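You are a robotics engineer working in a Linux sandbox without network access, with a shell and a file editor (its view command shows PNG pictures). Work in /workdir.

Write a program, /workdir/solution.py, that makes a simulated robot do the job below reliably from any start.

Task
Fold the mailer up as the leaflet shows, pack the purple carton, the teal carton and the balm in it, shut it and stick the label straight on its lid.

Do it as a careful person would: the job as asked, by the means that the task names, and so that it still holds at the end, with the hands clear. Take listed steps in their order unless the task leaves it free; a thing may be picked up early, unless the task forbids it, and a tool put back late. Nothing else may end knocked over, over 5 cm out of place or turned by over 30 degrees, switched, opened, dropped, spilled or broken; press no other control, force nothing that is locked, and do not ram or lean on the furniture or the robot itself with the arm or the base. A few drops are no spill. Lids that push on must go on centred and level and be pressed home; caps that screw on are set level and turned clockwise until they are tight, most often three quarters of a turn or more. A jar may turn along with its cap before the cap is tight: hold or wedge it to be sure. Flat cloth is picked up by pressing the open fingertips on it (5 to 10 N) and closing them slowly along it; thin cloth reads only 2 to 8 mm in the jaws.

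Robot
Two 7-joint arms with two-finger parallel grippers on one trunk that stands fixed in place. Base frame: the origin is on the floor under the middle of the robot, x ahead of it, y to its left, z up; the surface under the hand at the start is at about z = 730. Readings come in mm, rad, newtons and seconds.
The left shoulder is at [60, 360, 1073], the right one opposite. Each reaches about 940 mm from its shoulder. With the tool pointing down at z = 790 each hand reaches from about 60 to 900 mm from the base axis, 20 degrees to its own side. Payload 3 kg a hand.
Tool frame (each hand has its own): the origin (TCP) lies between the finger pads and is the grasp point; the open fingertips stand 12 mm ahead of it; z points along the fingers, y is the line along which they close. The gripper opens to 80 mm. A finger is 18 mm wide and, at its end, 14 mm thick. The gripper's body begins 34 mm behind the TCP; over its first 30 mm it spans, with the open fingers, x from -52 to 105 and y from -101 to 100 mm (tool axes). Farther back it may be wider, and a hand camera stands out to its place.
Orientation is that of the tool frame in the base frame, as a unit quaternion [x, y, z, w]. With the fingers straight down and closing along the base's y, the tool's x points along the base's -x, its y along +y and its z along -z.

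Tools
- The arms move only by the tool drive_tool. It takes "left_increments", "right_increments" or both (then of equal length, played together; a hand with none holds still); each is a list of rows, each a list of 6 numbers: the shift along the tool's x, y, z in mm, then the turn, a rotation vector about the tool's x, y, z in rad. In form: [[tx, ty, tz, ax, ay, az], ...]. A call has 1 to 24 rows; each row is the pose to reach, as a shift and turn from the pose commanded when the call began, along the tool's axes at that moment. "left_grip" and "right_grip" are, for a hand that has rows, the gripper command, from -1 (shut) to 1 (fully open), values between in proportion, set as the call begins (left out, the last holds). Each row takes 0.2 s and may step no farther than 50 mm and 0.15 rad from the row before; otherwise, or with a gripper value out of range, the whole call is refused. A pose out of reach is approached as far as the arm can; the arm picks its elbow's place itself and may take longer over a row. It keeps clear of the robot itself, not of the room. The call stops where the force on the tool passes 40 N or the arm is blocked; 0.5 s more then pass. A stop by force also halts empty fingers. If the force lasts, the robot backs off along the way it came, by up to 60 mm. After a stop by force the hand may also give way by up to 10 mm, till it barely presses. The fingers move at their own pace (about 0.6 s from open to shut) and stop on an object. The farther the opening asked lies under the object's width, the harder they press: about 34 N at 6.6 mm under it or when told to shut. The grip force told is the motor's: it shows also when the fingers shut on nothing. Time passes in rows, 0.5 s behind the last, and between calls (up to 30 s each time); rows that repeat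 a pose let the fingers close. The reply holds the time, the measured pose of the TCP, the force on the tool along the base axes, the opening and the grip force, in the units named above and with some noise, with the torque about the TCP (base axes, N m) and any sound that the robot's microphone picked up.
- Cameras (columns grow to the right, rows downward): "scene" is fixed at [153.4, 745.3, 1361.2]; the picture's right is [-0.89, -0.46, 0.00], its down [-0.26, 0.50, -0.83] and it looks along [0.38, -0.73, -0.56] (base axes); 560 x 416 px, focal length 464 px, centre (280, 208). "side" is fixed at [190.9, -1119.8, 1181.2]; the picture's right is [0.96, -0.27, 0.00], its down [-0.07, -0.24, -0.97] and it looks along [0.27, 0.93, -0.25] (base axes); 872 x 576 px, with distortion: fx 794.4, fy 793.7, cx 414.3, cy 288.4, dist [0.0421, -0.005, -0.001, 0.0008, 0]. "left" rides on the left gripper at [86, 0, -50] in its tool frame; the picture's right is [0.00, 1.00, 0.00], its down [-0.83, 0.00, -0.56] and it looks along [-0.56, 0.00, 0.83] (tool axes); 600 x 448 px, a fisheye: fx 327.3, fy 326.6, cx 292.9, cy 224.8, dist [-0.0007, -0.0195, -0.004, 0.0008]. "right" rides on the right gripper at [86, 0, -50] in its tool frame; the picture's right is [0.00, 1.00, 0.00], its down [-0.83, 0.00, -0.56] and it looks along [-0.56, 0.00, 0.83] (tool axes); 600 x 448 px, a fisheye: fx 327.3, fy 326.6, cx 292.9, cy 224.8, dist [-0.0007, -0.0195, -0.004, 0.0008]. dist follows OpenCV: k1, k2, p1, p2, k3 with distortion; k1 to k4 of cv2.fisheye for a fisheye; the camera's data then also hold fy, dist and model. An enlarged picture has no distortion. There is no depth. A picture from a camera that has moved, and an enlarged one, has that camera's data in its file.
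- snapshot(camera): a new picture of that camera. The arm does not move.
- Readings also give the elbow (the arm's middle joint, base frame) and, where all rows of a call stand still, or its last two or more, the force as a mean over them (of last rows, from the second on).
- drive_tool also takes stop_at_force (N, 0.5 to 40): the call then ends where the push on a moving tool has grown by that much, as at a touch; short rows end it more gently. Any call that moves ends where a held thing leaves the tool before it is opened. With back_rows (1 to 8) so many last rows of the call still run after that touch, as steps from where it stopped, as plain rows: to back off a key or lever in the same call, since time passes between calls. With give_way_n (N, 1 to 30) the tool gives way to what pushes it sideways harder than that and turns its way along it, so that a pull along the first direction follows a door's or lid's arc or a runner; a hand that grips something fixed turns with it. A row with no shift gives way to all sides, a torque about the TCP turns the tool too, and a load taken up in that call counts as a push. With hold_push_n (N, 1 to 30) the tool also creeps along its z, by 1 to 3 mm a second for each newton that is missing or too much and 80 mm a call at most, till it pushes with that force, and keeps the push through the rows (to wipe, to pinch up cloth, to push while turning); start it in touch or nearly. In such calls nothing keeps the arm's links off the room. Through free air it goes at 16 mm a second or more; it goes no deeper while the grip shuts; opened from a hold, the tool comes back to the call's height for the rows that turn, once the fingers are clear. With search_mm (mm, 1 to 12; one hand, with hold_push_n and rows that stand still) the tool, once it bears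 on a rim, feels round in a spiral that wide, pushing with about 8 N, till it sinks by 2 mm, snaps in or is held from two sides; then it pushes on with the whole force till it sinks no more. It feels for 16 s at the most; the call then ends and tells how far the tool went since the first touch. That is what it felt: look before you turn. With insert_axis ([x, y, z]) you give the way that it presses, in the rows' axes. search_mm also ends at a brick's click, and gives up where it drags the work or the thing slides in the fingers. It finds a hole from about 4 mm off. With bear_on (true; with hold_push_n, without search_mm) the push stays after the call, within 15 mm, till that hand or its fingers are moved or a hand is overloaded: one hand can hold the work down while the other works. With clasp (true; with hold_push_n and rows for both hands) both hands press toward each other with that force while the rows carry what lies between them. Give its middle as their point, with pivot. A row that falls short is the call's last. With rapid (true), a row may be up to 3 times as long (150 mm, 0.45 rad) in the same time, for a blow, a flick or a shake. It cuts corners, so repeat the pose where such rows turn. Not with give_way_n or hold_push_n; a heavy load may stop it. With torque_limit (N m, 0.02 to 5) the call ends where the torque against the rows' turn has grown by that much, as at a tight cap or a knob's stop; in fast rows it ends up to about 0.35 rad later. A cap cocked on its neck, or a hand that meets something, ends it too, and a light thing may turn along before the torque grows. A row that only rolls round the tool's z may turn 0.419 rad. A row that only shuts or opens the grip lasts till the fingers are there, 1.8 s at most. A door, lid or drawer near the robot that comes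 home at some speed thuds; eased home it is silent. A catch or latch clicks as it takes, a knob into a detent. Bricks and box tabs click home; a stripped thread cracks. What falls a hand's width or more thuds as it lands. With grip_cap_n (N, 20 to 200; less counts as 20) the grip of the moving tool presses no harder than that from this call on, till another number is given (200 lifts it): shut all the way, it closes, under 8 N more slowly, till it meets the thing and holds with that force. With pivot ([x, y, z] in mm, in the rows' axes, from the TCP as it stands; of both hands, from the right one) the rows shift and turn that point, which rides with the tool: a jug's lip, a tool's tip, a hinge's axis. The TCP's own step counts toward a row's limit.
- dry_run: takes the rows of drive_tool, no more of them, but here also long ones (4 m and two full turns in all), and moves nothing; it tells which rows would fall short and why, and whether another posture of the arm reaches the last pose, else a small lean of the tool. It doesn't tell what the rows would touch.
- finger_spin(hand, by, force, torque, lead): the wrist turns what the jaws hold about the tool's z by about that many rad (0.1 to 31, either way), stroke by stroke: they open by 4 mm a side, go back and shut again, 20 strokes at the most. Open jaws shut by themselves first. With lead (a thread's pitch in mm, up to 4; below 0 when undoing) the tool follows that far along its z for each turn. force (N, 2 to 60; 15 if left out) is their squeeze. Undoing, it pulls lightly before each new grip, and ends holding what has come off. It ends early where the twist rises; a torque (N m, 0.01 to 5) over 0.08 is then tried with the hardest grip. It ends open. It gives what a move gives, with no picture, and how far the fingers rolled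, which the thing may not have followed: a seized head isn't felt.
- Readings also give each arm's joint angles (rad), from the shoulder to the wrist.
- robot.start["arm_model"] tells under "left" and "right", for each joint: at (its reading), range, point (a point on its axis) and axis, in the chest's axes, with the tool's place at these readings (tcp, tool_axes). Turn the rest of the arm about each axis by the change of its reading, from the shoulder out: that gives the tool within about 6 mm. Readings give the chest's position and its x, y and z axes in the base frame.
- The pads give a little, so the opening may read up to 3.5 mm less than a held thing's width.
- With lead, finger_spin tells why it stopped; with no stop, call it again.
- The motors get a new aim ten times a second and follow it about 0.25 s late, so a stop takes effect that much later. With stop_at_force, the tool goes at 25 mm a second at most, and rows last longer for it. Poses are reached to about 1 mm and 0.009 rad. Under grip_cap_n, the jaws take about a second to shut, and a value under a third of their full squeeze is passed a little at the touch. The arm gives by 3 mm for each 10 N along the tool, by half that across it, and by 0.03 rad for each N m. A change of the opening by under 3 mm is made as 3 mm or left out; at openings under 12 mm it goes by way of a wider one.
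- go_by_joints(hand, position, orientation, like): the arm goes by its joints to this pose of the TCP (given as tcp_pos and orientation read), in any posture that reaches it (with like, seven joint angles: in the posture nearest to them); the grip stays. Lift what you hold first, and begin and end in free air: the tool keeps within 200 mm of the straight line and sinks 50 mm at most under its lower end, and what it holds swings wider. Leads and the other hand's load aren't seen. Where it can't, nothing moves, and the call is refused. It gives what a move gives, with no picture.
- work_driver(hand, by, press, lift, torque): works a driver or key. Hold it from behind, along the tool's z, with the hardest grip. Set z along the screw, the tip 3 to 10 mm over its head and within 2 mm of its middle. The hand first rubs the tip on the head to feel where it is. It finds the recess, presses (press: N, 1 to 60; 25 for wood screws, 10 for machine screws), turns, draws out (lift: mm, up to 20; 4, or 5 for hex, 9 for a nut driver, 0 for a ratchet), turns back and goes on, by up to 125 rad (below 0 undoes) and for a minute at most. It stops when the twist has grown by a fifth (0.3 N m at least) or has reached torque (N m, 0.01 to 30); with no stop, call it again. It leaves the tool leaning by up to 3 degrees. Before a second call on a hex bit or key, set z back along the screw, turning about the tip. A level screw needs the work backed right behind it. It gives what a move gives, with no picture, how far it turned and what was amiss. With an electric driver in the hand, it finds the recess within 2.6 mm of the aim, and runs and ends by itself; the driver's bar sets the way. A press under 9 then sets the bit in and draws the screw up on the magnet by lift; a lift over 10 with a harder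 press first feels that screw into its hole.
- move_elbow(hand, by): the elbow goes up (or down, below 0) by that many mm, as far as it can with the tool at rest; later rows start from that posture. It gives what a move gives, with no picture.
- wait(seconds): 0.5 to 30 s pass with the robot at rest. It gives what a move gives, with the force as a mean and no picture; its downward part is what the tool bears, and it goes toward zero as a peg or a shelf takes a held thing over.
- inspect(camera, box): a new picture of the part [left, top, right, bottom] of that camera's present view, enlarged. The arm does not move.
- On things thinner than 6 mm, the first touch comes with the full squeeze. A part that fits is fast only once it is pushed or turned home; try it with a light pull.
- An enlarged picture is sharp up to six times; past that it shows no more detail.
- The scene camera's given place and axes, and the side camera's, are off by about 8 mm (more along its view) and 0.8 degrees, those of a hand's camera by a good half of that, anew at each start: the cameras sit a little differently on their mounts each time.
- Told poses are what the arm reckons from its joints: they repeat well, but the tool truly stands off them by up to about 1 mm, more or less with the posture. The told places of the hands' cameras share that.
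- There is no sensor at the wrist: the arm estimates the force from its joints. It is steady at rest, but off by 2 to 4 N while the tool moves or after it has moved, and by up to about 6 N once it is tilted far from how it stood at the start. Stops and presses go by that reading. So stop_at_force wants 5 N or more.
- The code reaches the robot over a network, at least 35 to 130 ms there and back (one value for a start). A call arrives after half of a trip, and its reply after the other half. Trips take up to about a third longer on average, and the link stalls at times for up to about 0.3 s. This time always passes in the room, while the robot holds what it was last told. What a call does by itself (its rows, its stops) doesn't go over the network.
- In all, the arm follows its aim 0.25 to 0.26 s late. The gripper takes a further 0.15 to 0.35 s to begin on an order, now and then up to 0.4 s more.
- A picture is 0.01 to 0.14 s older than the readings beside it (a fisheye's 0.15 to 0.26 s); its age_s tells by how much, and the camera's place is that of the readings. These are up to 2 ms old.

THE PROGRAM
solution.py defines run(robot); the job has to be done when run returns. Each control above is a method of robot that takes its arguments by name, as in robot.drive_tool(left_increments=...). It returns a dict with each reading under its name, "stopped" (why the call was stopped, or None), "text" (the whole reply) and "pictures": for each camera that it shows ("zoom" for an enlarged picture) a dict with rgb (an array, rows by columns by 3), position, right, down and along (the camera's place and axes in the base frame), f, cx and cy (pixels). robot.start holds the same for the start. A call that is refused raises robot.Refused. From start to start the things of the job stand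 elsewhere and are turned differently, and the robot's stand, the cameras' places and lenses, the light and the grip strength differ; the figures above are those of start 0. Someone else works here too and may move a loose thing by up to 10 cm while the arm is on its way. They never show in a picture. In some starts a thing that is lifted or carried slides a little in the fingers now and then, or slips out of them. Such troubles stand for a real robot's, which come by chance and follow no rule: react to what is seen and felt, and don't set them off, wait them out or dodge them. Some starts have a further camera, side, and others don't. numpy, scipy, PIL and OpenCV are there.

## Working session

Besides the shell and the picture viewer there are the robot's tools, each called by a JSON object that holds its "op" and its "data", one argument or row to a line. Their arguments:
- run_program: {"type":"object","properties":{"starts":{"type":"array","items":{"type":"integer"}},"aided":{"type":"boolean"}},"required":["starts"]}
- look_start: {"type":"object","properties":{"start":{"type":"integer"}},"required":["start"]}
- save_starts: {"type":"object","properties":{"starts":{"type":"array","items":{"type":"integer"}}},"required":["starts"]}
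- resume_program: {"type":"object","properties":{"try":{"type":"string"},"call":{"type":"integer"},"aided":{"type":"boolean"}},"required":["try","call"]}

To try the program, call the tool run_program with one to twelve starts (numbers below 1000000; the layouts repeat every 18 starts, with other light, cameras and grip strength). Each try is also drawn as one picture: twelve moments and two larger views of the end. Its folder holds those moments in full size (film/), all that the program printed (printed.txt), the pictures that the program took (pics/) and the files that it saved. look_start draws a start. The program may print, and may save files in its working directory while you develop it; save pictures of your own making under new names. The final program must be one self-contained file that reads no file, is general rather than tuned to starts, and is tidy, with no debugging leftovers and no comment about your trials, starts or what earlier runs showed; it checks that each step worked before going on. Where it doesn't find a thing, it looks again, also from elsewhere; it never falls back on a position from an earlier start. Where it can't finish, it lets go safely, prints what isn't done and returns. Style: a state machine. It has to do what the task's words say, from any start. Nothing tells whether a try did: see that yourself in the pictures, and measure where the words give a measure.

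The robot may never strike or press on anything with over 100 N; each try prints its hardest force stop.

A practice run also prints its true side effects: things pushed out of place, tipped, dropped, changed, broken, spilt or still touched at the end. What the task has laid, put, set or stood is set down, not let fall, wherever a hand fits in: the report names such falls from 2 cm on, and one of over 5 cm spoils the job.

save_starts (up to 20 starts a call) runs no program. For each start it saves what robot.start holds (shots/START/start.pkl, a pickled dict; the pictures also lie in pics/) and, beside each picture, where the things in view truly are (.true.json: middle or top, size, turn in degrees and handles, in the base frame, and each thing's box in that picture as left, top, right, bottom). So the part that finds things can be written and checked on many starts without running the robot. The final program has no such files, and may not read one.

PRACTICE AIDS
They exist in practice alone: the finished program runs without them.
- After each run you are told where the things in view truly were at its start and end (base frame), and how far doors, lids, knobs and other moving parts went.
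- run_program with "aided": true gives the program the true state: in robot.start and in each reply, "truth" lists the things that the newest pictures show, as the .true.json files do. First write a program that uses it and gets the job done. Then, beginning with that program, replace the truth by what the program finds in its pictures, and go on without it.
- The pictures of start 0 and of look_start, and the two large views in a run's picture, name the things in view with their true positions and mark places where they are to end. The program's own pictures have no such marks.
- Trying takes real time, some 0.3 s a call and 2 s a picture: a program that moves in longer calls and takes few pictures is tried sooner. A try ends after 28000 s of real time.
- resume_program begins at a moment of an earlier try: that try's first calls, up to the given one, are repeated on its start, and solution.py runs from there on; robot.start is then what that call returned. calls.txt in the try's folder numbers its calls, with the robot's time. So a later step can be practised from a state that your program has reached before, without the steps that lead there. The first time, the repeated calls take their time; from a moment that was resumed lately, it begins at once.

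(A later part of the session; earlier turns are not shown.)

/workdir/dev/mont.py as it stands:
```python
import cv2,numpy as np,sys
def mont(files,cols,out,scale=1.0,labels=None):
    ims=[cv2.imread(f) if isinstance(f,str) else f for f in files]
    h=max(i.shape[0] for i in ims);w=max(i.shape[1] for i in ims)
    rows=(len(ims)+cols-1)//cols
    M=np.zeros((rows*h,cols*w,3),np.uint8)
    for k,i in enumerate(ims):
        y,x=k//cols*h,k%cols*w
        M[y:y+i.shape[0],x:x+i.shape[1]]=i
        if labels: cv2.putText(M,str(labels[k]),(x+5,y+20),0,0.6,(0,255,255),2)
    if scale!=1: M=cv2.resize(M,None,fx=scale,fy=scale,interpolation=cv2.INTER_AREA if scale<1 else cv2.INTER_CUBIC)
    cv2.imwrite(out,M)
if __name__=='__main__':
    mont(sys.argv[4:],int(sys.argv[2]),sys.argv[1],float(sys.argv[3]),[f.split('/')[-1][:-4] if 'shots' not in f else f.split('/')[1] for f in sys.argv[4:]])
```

View /workdir/v/a.png

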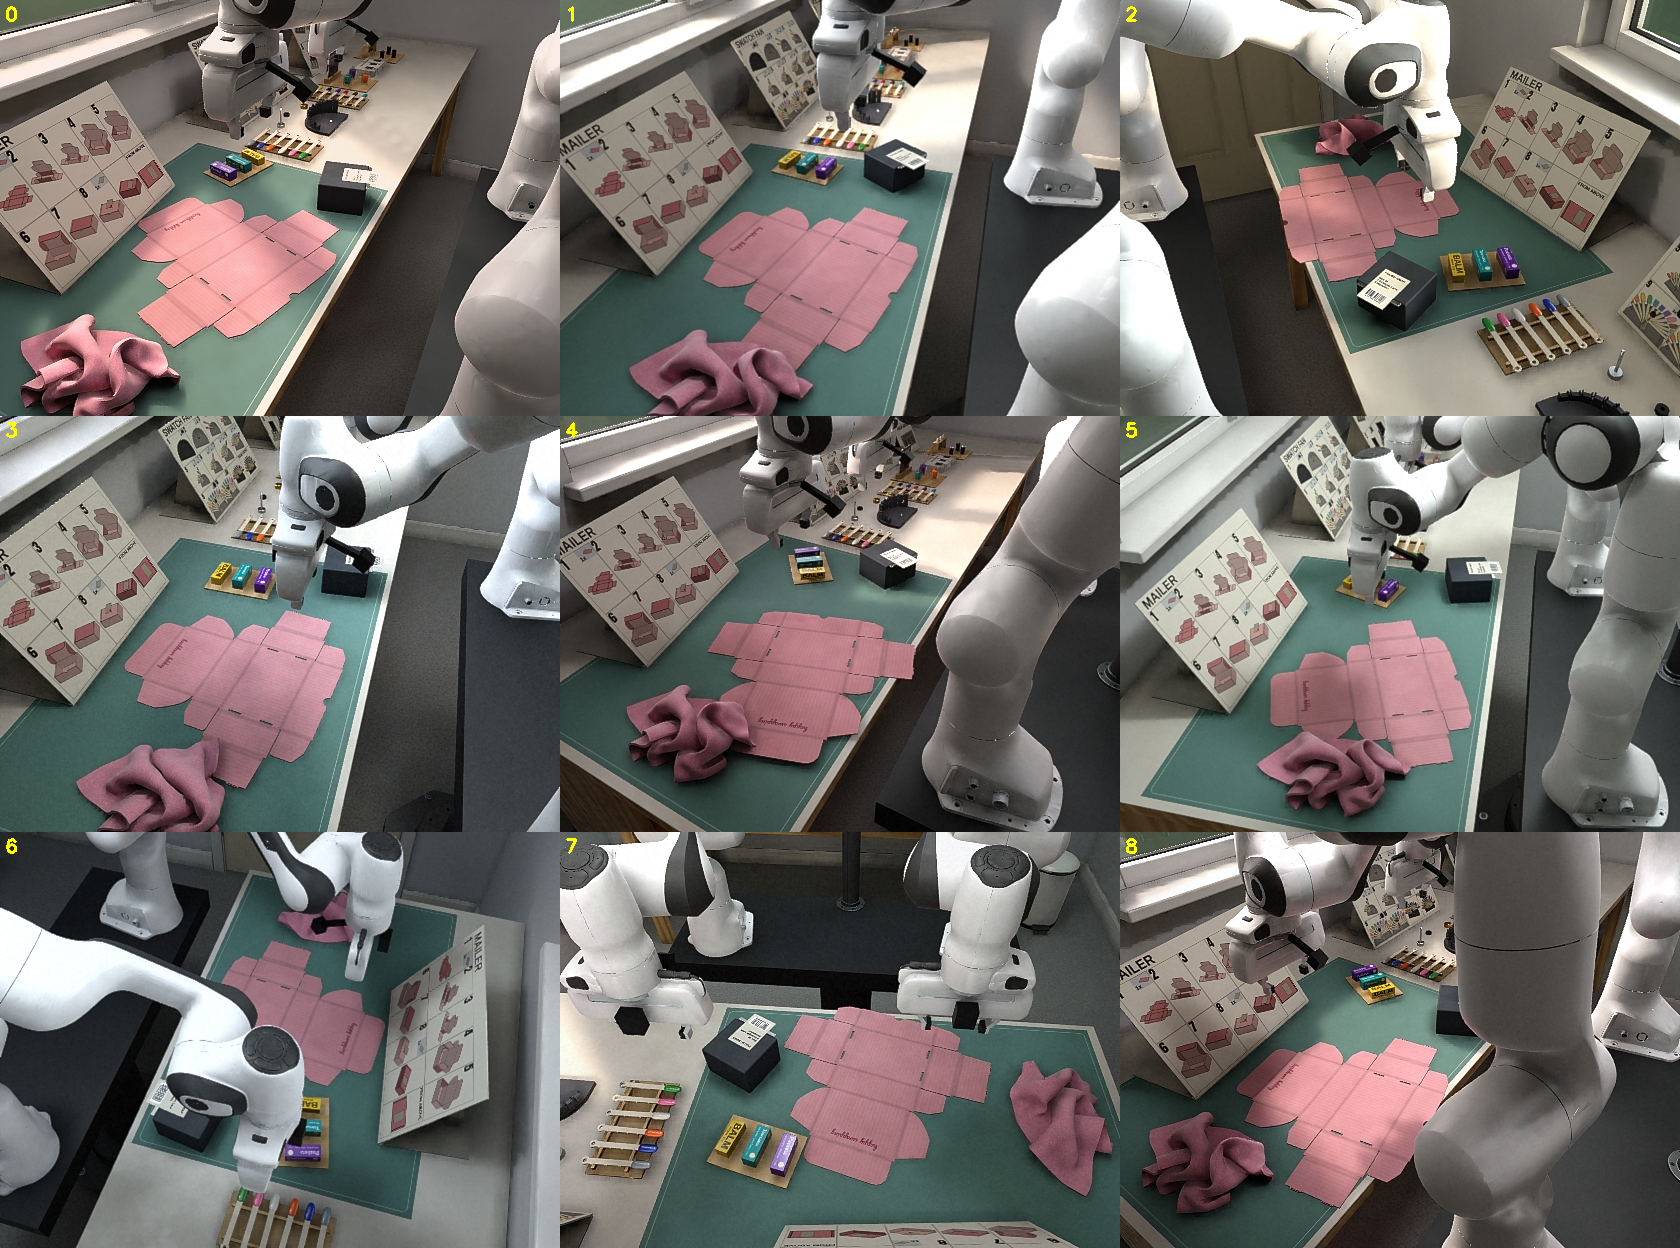

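View /workdir/v/b.png

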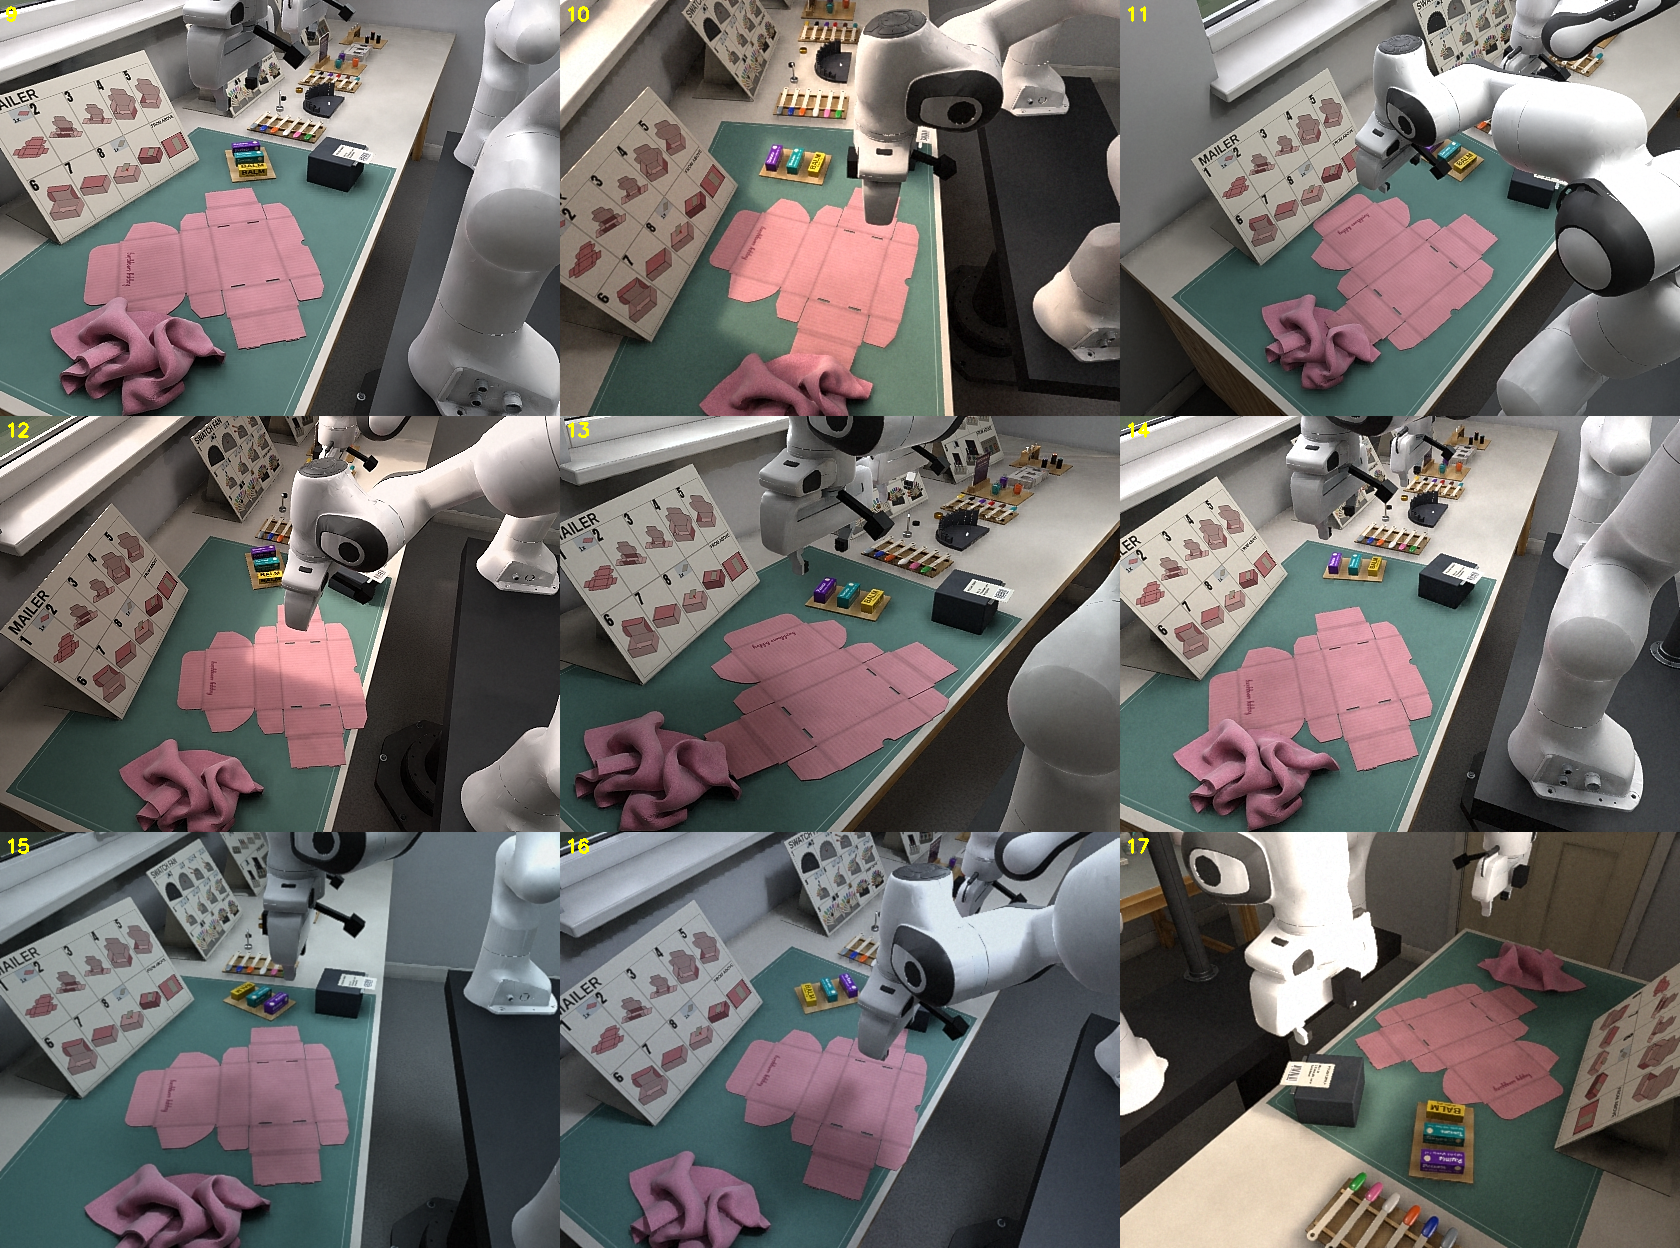

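```bash
cd /workdir; cat > dev/base.py <<'E'
import numpy as np, cv2, math, time
from scipy.spatial.transform import Rotation as Rot, Slerp

DOWN=np.array([[-1.,0,0],[0,1,0],[0,0,-1]]).T
def Rz(d): return Rot.from_euler('z',d,degrees=True).as_matrix()
def Ry(d): return Rot.from_euler('y',d,degrees=True).as_matrix()
def Rx(d): return Rot.from_euler('x',d,degrees=True).as_matrix()
class Bot:
    def __init__(s,robot):
        s.r=robot; s.last=robot.start
        s.p={h:np.array(robot.start[h+'_tcp_pos'],float) for h in('left','right')}
        s.R={h:Rot.from_quat(robot.start[h+'_orientation']).as_matrix() for h in('left','right')}
    def go(s,h,p,R=None,grip=None,step=45,**kw):
        p=np.array(p,float); R=s.R[h] if R is None else R
        p0,R0=s.p[h],s.R[h]
        rv=Rot.from_matrix(R0.T@R).as_rotvec()
        n=max(1,int(math.ceil(max(np.linalg.norm(p-p0)/step,np.linalg.norm(rv)/0.14))))
        poses=[(p0+(p-p0)*k/n,R0@Rot.from_rotvec(rv*k/n).as_matrix()) for k in range(1,n+1)]
        for i in range(0,n,24):
            rows=[list(s.R[h].T@(q-s.p[h]))+list(Rot.from_matrix(s.R[h].T@Q).as_rotvec()) for q,Q in poses[i:i+24]]
            a={h+'_increments':[[float(x) for x in r] for r in rows]}
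            if grip is not None: a[h+'_grip']=grip
            s.last=s.r.drive_tool(**a,**kw)
            s.p[h],s.R[h]=poses[i:i+24][-1]
            if s.last['stopped']:
                print('stopped',s.last['stopped'])
                s.p[h]=np.array(s.last[h+'_tcp_pos'],float); s.R[h]=Rot.from_quat(s.last[h+'_orientation']).as_matrix()
                break
        return s.last
E
cat dev/base.py > solution.py; cat >> solution.py <<'E'
def run(robot):
    b=Bot(robot)
    r=b.go('left',[620,100,1000],Ry(-30)@DOWN)
    print(r['text'],r.keys(),r['pictures'].keys())
    r=robot.snapshot(camera='left')
    print(r['text'])
    for box in ([100,80,500,380],[80,60,300,230],[280,60,500,230],[80,200,300,370],[280,200,500,370]):
        r=robot.inspect(camera='left',box=box)
        print(r['text'],{k:(v if k!='rgb' else v.shape) for k,v in r['pictures']['zoom'].items()})
    for box in ([500,170,720,360],[520,180,620,270],[610,190,720,280],[500,245,600,330],[590,260,690,350]):
        r=robot.inspect(camera='side',box=box)
    r=b.go('left',[560,130,1080],Ry(34)@DOWN)
    r=robot.snapshot(camera='left')
    r=robot.inspect(camera='left',box=[100,50,500,350])
    r=b.go('right',[420,-190,950],Ry(20)@DOWN)
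    r=robot.snapshot(camera='right')
    r=robot.inspect(camera='side',box=[330,340,490,470])
E
```

```text
(no output)
```

{"op": "run_program", "data": {
  "starts": [0],
  "aided": true
}}

```text
start 0: the program ran to its end; ended at 6 s after 18 calls; force stops 0; side effects: none; picture: runs/002_start0/film.png
truly, at the start (base frame, mm): mailer middle [529.0, 147.0, 731.0], turned -106.0 degrees; purple carton middle [774.0, -134.0, 749.0], turned -12.0 degrees; mailer inside top [533.0, 146.0, 733.0], turned -106.0 degrees; teal carton middle [760.0, -189.0, 749.0], turned -15.0 degrees; balm middle [746.0, -244.0, 747.0], turned -18.0 degrees; label middle [410.0, -187.0, 805.0], turned -76.0 degrees; label feeder middle [447.0, -178.0, 767.0], turned -76.0 degrees; swatch stick middle [624.0, -368.0, 748.0], turned 89.0 degrees; swatch stick middle [658.0, -368.0, 748.0], turned 90.0 degrees; mailer front wall middle [440.0, 173.0, 731.0], turned to 0.0 degrees (shut 90.0, open 0.0); swatch stick middle [691.0, -368.0, 748.0], turned 91.0 degrees; mailer back wall middle [618.0, 121.0, 731.0], turned to -0.0 degrees (shut 90.0, open 0.0); mailer left outer wall middle [565.0, 272.0, 731.0], turned to 0.0 degrees (shut 90.0, open 0.0); mailer right outer wall middle [492.0, 23.0, 731.0], turned to 0.0 degrees (shut 90.0, open 0.0); mailer left front ear middle [475.0, 291.0, 731.0], turned to -0.0 degrees (shut 90.0, open 0.0); mailer right front ear middle [406.0, 56.0, 731.0], turned to -0.0 degrees (shut 90.0, open 0.0)
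truly, at the end (base frame, mm): mailer middle [529.0, 147.0, 731.0], turned -106.0 degrees; purple carton middle [774.0, -134.0, 749.0], turned -12.0 degrees; mailer inside top [533.0, 146.0, 733.0], turned -106.0 degrees; teal carton middle [760.0, -189.0, 749.0], turned -15.0 degrees; balm middle [746.0, -244.0, 747.0], turned -18.0 degrees; label middle [410.0, -187.0, 805.0], turned -76.0 degrees; label feeder middle [447.0, -178.0, 767.0], turned -76.0 degrees; mailer right inner wall middle [473.0, -44.0, 731.0], turned to 0.0 degrees (shut 90.0, open 0.0); mailer right wall top middle [483.0, -11.0, 731.0], turned to 0.0 degrees (shut 90.0, open 0.0); mailer right outer wall middle [492.0, 23.0, 731.0], turned to 0.0 degrees (shut 90.0, open 0.0); mailer right front ear middle [406.0, 56.0, 731.0], turned to -0.0 degrees (shut 90.0, open 0.0); swatch stick middle [624.0, -368.0, 748.0], turned 89.0 degrees; mailer right back ear middle [583.0, 4.0, 731.0], turned to 0.0 degrees (shut 90.0, open 0.0); mailer back wall middle [618.0, 121.0, 731.0], turned to -0.0 degrees (shut 90.0, open 0.0); swatch stick middle [658.0, -368.0, 748.0], turned 90.0 degrees; mailer front wall middle [440.0, 173.0, 731.0], turned to 0.0 degrees (shut 90.0, open 0.0)
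truly, parts that move: mailer front wall turns from 90 (shut) to 0 (open) degrees: 0 at the start, 0 to 0 on the way, 0 at the end; mailer back wall turns from 90 (shut) to 0 (open) degrees: -0 at the start, -0 to -0 on the way, -0 at the end; mailer left outer wall turns from 90 (shut) to 0 (open) degrees: 0 at the start, 0 to 0 on the way, 0 at the end; mailer right outer wall turns from 90 (shut) to 0 (open) degrees: 0 at the start, 0 to 0 on the way, 0 at the end; mailer left front ear turns from 90 (shut) to 0 (open) degrees: -0 at the start, -0 to -0 on the way, -0 at the end; mailer right front ear turns from 90 (shut) to 0 (open) degrees: -0 at the start, -0 to -0 on the way, -0 at the end; mailer lid turns from 90 (shut) to 0 (open) degrees: -0 at the start, -0 to -0 on the way, -0 at the end; mailer right back ear turns from 90 (shut) to 0 (open) degrees: 0 at the start, 0 to 0 on the way, 0 at the end
left_elbow: [178.0, 310.9, 1373.2]
right_tcp_pos: [533.9, -256.4, 1043.4]
right_orientation: [0.0, 1.0, 0.0, 0.001]
right_ft_force: [0.6, -0.4, -0.1]
right_wrist_torque: [-0.08, 0.14, -0.01]
right_gripper_width: 80.1
right_gripper_force: 0.0
right_joint angles: [0.113, -0.155, 0.099, 2.323, 0.017, 0.972, 0.201]
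right_elbow: [90.9, -348.0, 1397.9]
left joints allow a turn about the tool's z of: [4.712, -1.047]
chest position: [-0.0, 0.0, 1072.9]
chest axes: [[1.0, -0.0001, -0.0001], [0.0001, 1.0, -0.0001], [0.0001, 0.0001, 1.0]] dict_keys(['stopped', 'text', 't', 'left_tcp_pos', 'left_orientation', 'left_ft_force', 'left_wrist_torque', 'left_gripper_width', 'left_gripper_force', 'left_joint angles', 'left_elbow', 'right_tcp_pos', 'right_orientation', 'right_ft_force', 'right_wrist_torque', 'right_gripper_width', 'right_gripper_force', 'right_joint angles', 'right_elbow', "left joints allow a turn about the tool's z of", 'chest position', 'chest axes', 'truth', 'pictures']) dict_keys([])
taken
1.17 times; it has an f, cx and cy of its own {'position': array([ 520.8,   99.8, 1000.6]), 'right': array([-0.0041,  1.    , -0.0024]), 'down': array([0.4346, 0.0039, 0.9007]), 'along': array([ 0.9007,  0.0026, -0.4346]), 'f': 383.2, 'cx': 285.1, 'cy': 290.2, 'age_s': 0.232, 'rgb': (600, 600, 3)}
2.06 times; it has an f, cx and cy of its own {'position': array([ 520.8,   99.7, 1000.6]), 'right': array([-0.0037,  1.    , -0.0026]), 'down': array([0.4345, 0.0039, 0.9007]), 'along': array([ 0.9007,  0.0022, -0.4345]), 'f': 672.8, 'cx': 583.9, 'cy': 520.0, 'age_s': 0.235, 'rgb': (600, 600, 3)}
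2.09 times; it has an f, cx and cy of its own {'position': array([ 520.8,   99.8, 1000.5]), 'right': array([-0.0037,  1.    , -0.0028]), 'down': array([0.4345, 0.0041, 0.9007]), 'along': array([ 0.9007,  0.0021, -0.4344]), 'f': 683.8, 'cx': 29.4, 'cy': 520.7, 'age_s': 0.239, 'rgb': (600, 600, 3)}
2.12 times; it has an f, cx and cy of its own {'position': array([ 520.8,   99.9, 1000.5]), 'right': array([-0.0037,  1.    , -0.0028]), 'down': array([0.4345, 0.0041, 0.9007]), 'along': array([ 0.9007,  0.002 , -0.4344]), 'f': 693.7, 'cx': 583.7, 'cy': 131.2, 'age_s': 0.242, 'rgb': (600, 600, 3)}
2.15 times; it has an f, cx and cy of its own {'position': array([ 520.8,   99.8, 1000.5]), 'right': array([-0.0038,  1.    , -0.0029]), 'down': array([0.4345, 0.0042, 0.9007]), 'along': array([ 0.9007,  0.0021, -0.4344]), 'f': 704.6, 'cx': 29.7, 'cy': 130.6, 'age_s': 0.246, 'rgb': (600, 600, 3)}
```

```bash
cd /workdir; ls -R runs/002_start0; cat runs/002_start0/calls.txt; head -20 runs/002_start0/printed.txt; python3 dev/mont.py v/a.png 3 1 runs/002_start0/pics/*.png
```

```text
runs/002_start0:
calls.txt
film
film.png
pics
printed.txt
solution.py

runs/002_start0/film:
00_0s.png
01_0s.png
02_0s.png
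03_6s.png
04_6s.png
05_6s.png
06_6s.png
07_6s.png
08_6s.png
09_6s.png
10_6s.png
11_6s.png

runs/002_start0/pics:
000_left.json
000_left.png
000_right.json
000_right.png
000_scene.json
000_scene.png
000_side.json
000_side.png
002_left.json
002_left.png
003_zoom.json
003_zoom.png
004_zoom.json
004_zoom.png
005_zoom.json
005_zoom.png
006_zoom.json
006_zoom.png
007_zoom.json
007_zoom.png
008_zoom.json
008_zoom.png
009_zoom.json
009_zoom.png
010_zoom.json
010_zoom.png
011_zoom.json
011_zoom.png
012_zoom.json
012_zoom.png
014_left.json
014_left.png
015_zoom.json
015_zoom.png
018_right.json
018_right.png
019_zoom.json
019_zoom.png
1 1.5 s drive_tool
2 1.6 s snapshot
3 1.6 s inspect
4 1.7 s inspect
5 1.8 s inspect
6 1.8 s inspect
7 1.9 s inspect
8 2.0 s inspect
9 2.0 s inspect
10 2.1 s inspect
11 2.2 s inspect
12 2.3 s inspect
13 4.6 s drive_tool
14 4.7 s snapshot
15 4.7 s inspect
16 6.3 s drive_tool
17 6.3 s snapshot
18 6.4 s inspect
t: 1.5
left_tcp_pos: [619.8, 100.4, 999.7]
left_orientation: [-0.003, 0.966, 0.001, 0.259]
left_ft_force: [-1.3, 0.3, 1.2]
left_wrist_torque: [-0.01, -0.26, -0.06]
left_gripper_width: 80.1
left_gripper_force: 0.1
left_joint angles: [0.342, 0.148, 0.08, 2.224, -0.67, 0.358, 1.009]
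left_elbow: [178.0, 310.9, 1373.2]
right_tcp_pos: [533.9, -256.4, 1043.4]
right_orientation: [0.0, 1.0, 0.0, 0.001]
right_ft_force: [0.6, -0.4, -0.1]
right_wrist_torque: [-0.08, 0.14, -0.01]
right_gripper_width: 80.1
right_gripper_force: 0.0
right_joint angles: [0.113, -0.155, 0.099, 2.323, 0.017, 0.972, 0.201]
right_elbow: [90.9, -348.0, 1397.9]
left joints allow a turn about the tool's z of: [4.712, -1.047]
chest position: [-0.0, 0.0, 1072.9]
chest axes: [[1.0, -0.0001, -0.0001], [0.0001, 1.0, -0.0001], [0.0001, 0.0001, 1.0]] dict_keys(['stopped', 'text', 't', 'left_tcp_pos', 'left_orientation', 'left_ft_force', 'left_wrist_torque', 'left_gripper_width', 'left_gripper_force', 'left_joint angles', 'left_elbow', 'right_tcp_pos', 'right_orientation', 'right_ft_force', 'right_wrist_torque', 'right_gripper_width', 'right_gripper_force', 'right_joint angles', 'right_elbow', "left joints allow a turn about the tool's z of", 'chest position', 'chest axes', 'truth', 'pictures']) dict_keys([])
```

View /workdir/runs/002_start0/film.png

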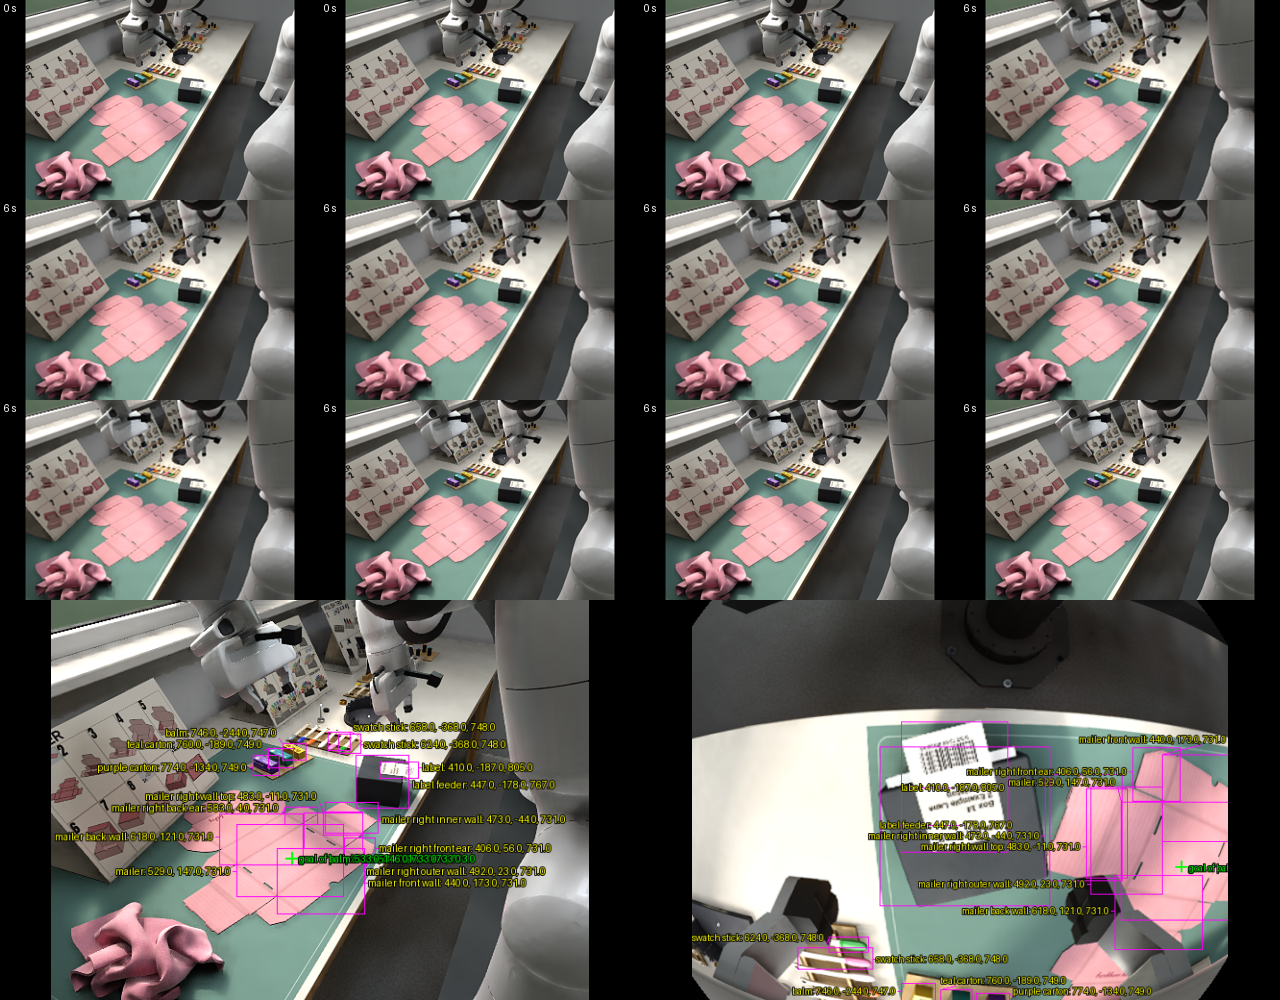

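```bash
cd /workdir; P=runs/002_start0/pics; python3 - <<'E'
import cv2,sys
sys.path.insert(0,'dev')
from mont import mont
P='runs/002_start0/pics/'
r=lambda n:cv2.rotate(cv2.imread(P+n+'_zoom.png'),cv2.ROTATE_180)
mont([r('007'),r('006'),r('005'),r('004')],2,'v/a.png',1.3)
mont([P+'009_zoom.png',P+'010_zoom.png',P+'011_zoom.png',P+'012_zoom.png'],2,'v/b.png',1.2)
mont([P+'015_zoom.png',P+'019_zoom.png',P+'014_left.png',P+'018_right.png'],2,'v/c.png',1.3)
E
```

```text
(no output)
```

View /workdir/v/a.png

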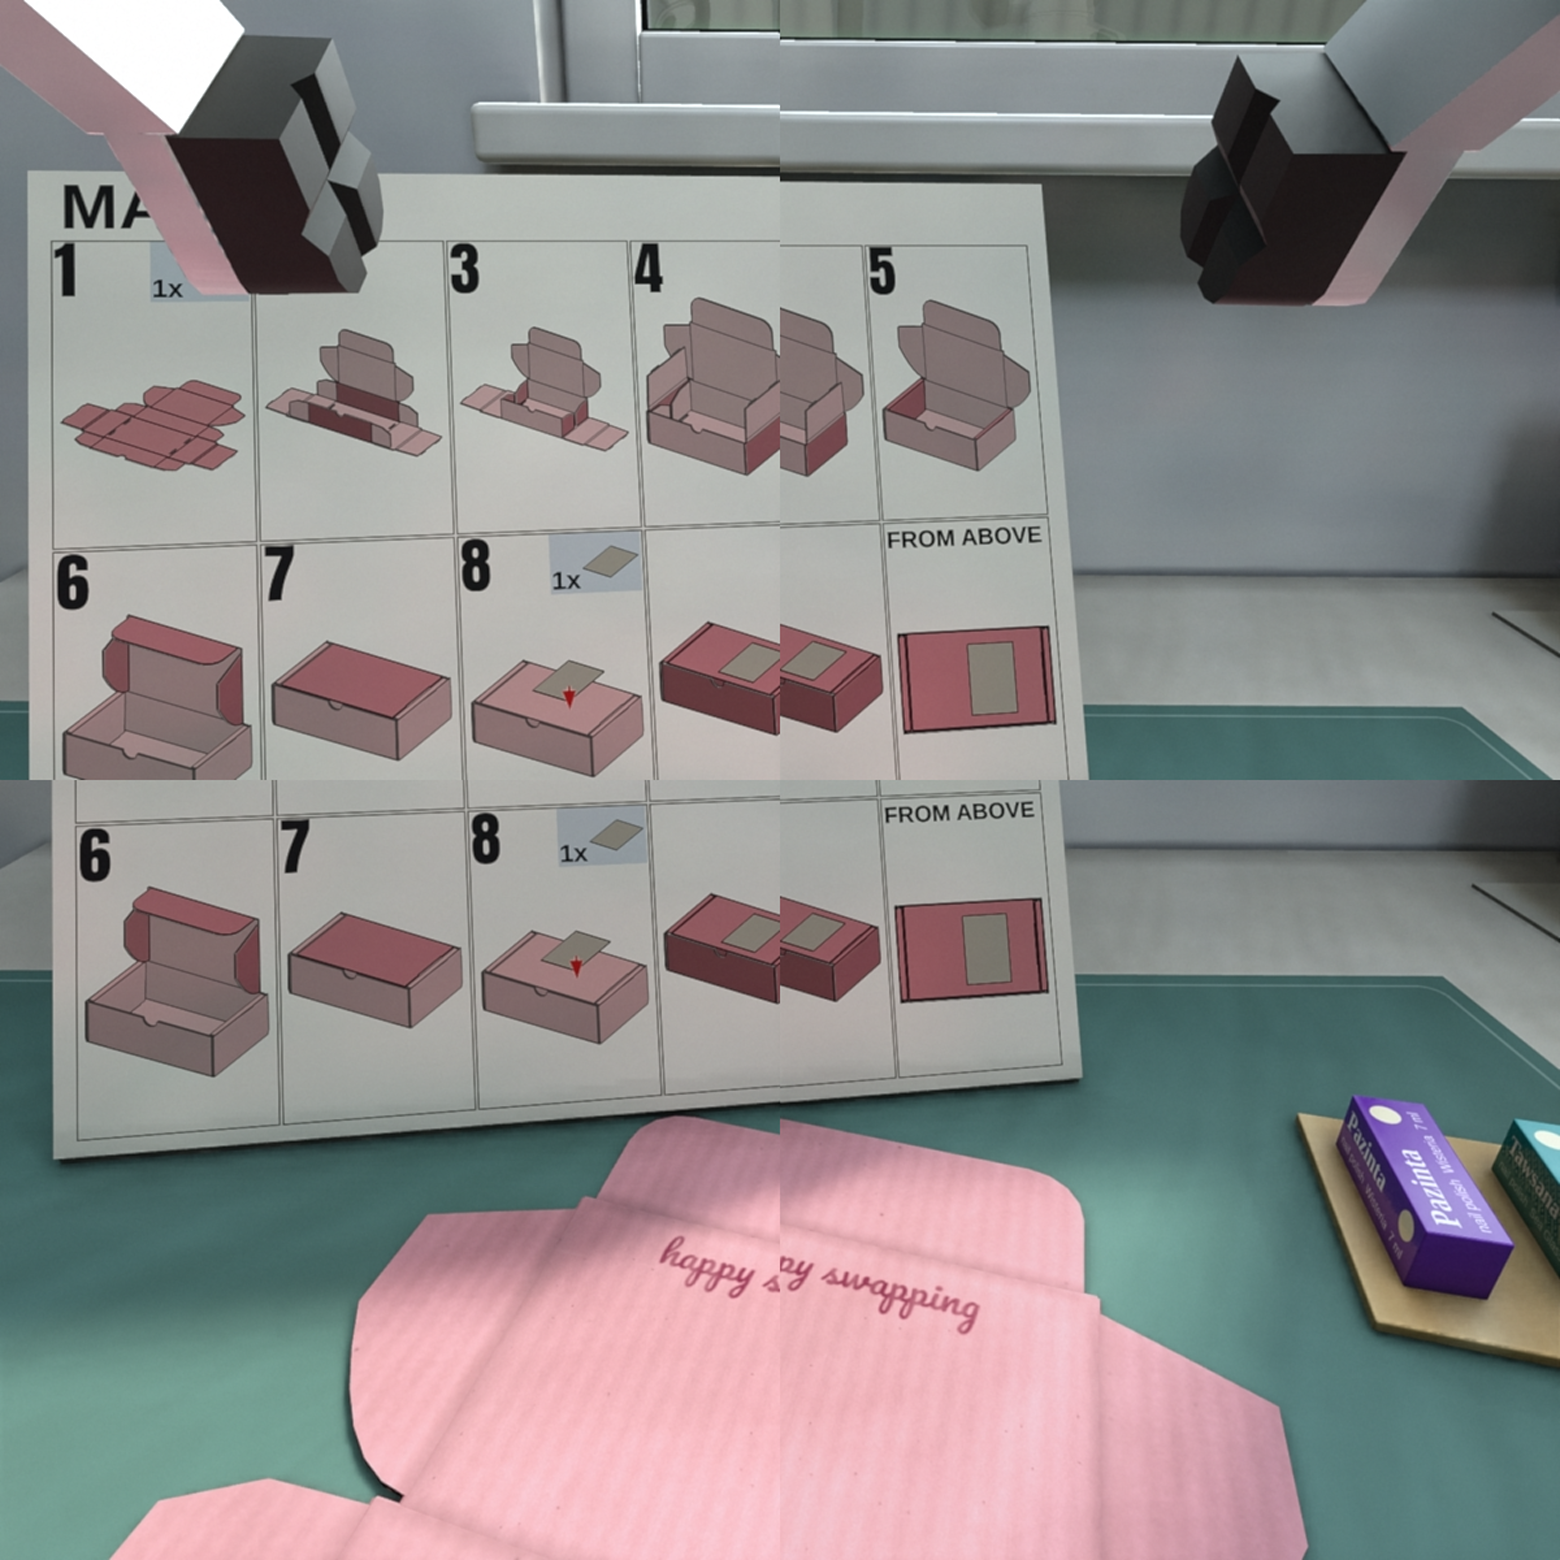

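View /workdir/v/c.png

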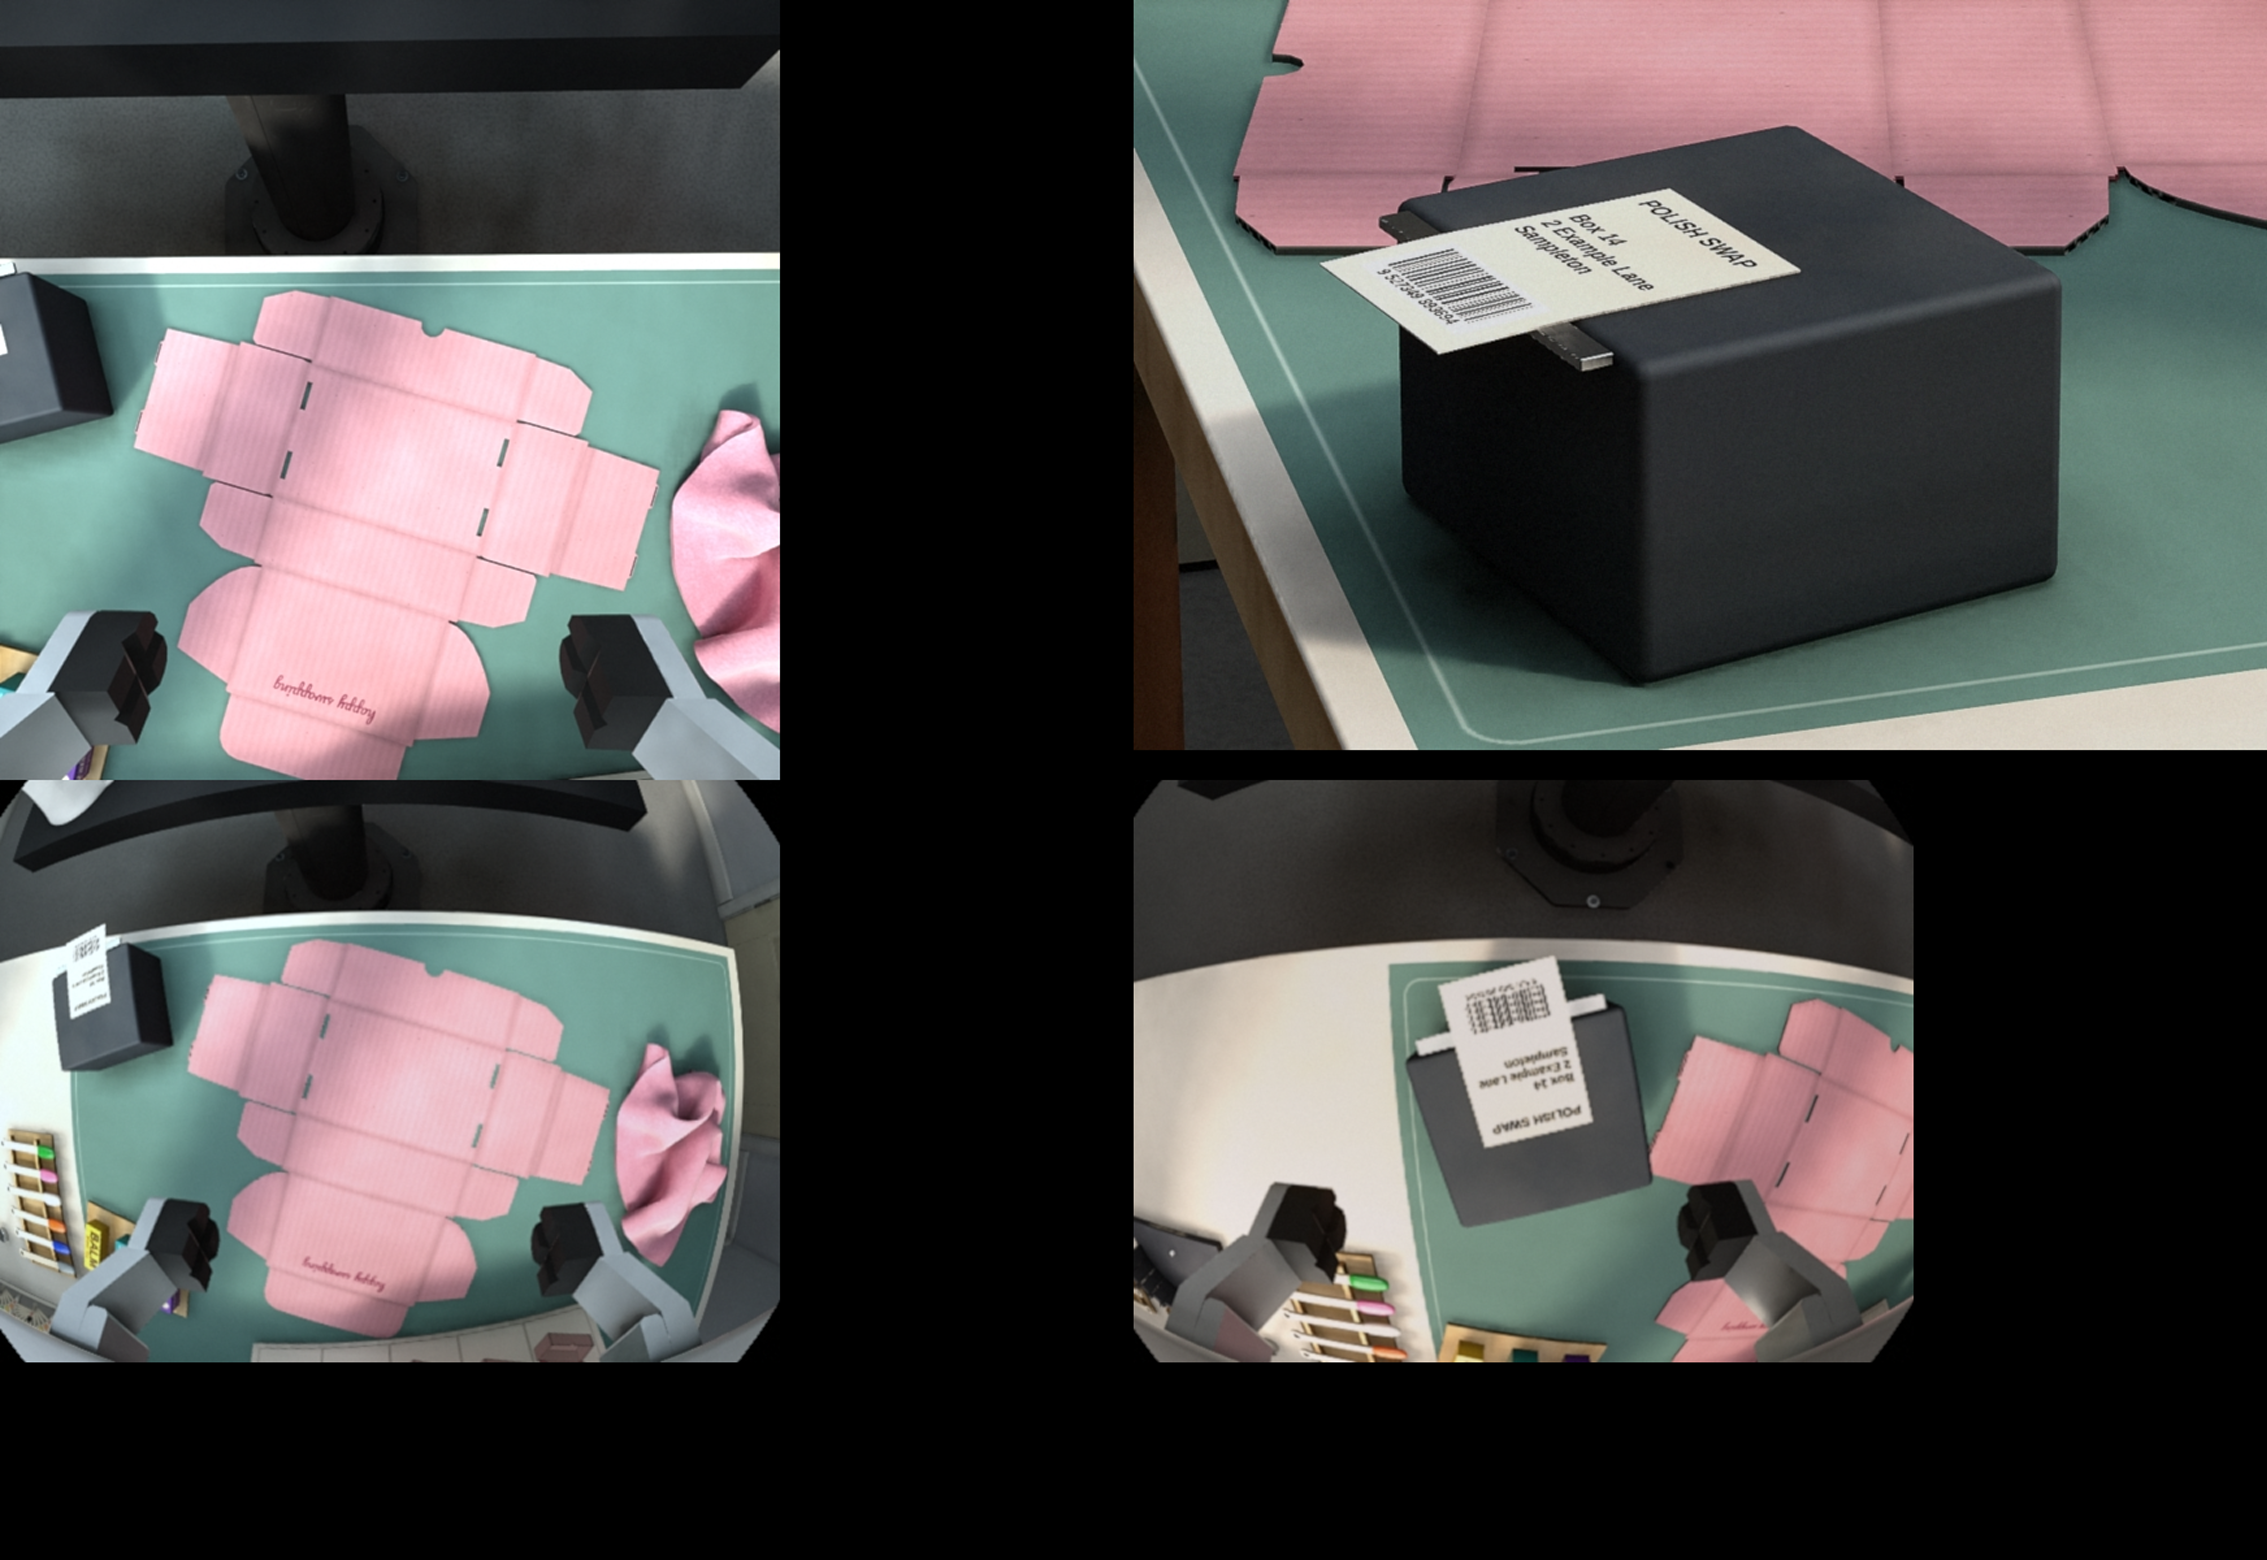

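```bash
cd /workdir; cat dev/base.py > solution.py; cat >> solution.py <<'E'
import pickle
def run(robot):
    b=Bot(robot)
    T={}
    pics=[]
    def snap(c='left',box=None):
        r=robot.snapshot(camera=c) if box is None else robot.inspect(camera=c,box=box)
        tr=r['truth']
        if not T: print(type(tr),str(tr)[:300])
        for t in (tr['things'] if isinstance(tr,dict) else tr): T[t['name']]=t
        pics.append(r['pictures'])
    c=np.array([529,147,731.]); A=Rz(-16)
    for (u,v) in [(0,0),(-70,-120),(-70,120),(0,-170),(0,170),(80,-120),(80,120),(170,-110),(170,110),(230,0)]:
        R=A@Ry(20)@DOWN
        cam=c+A@np.array([u-50,v,220])
        b.go('left',cam-R@np.array([86,0,-50]),R)
        snap()
        snap('left',[170,100,410,340])
    for t in T.values(): print(t)
    pickle.dump((T,pics),open('geo.pkl','wb'))
E
```

```text
(no output)
```

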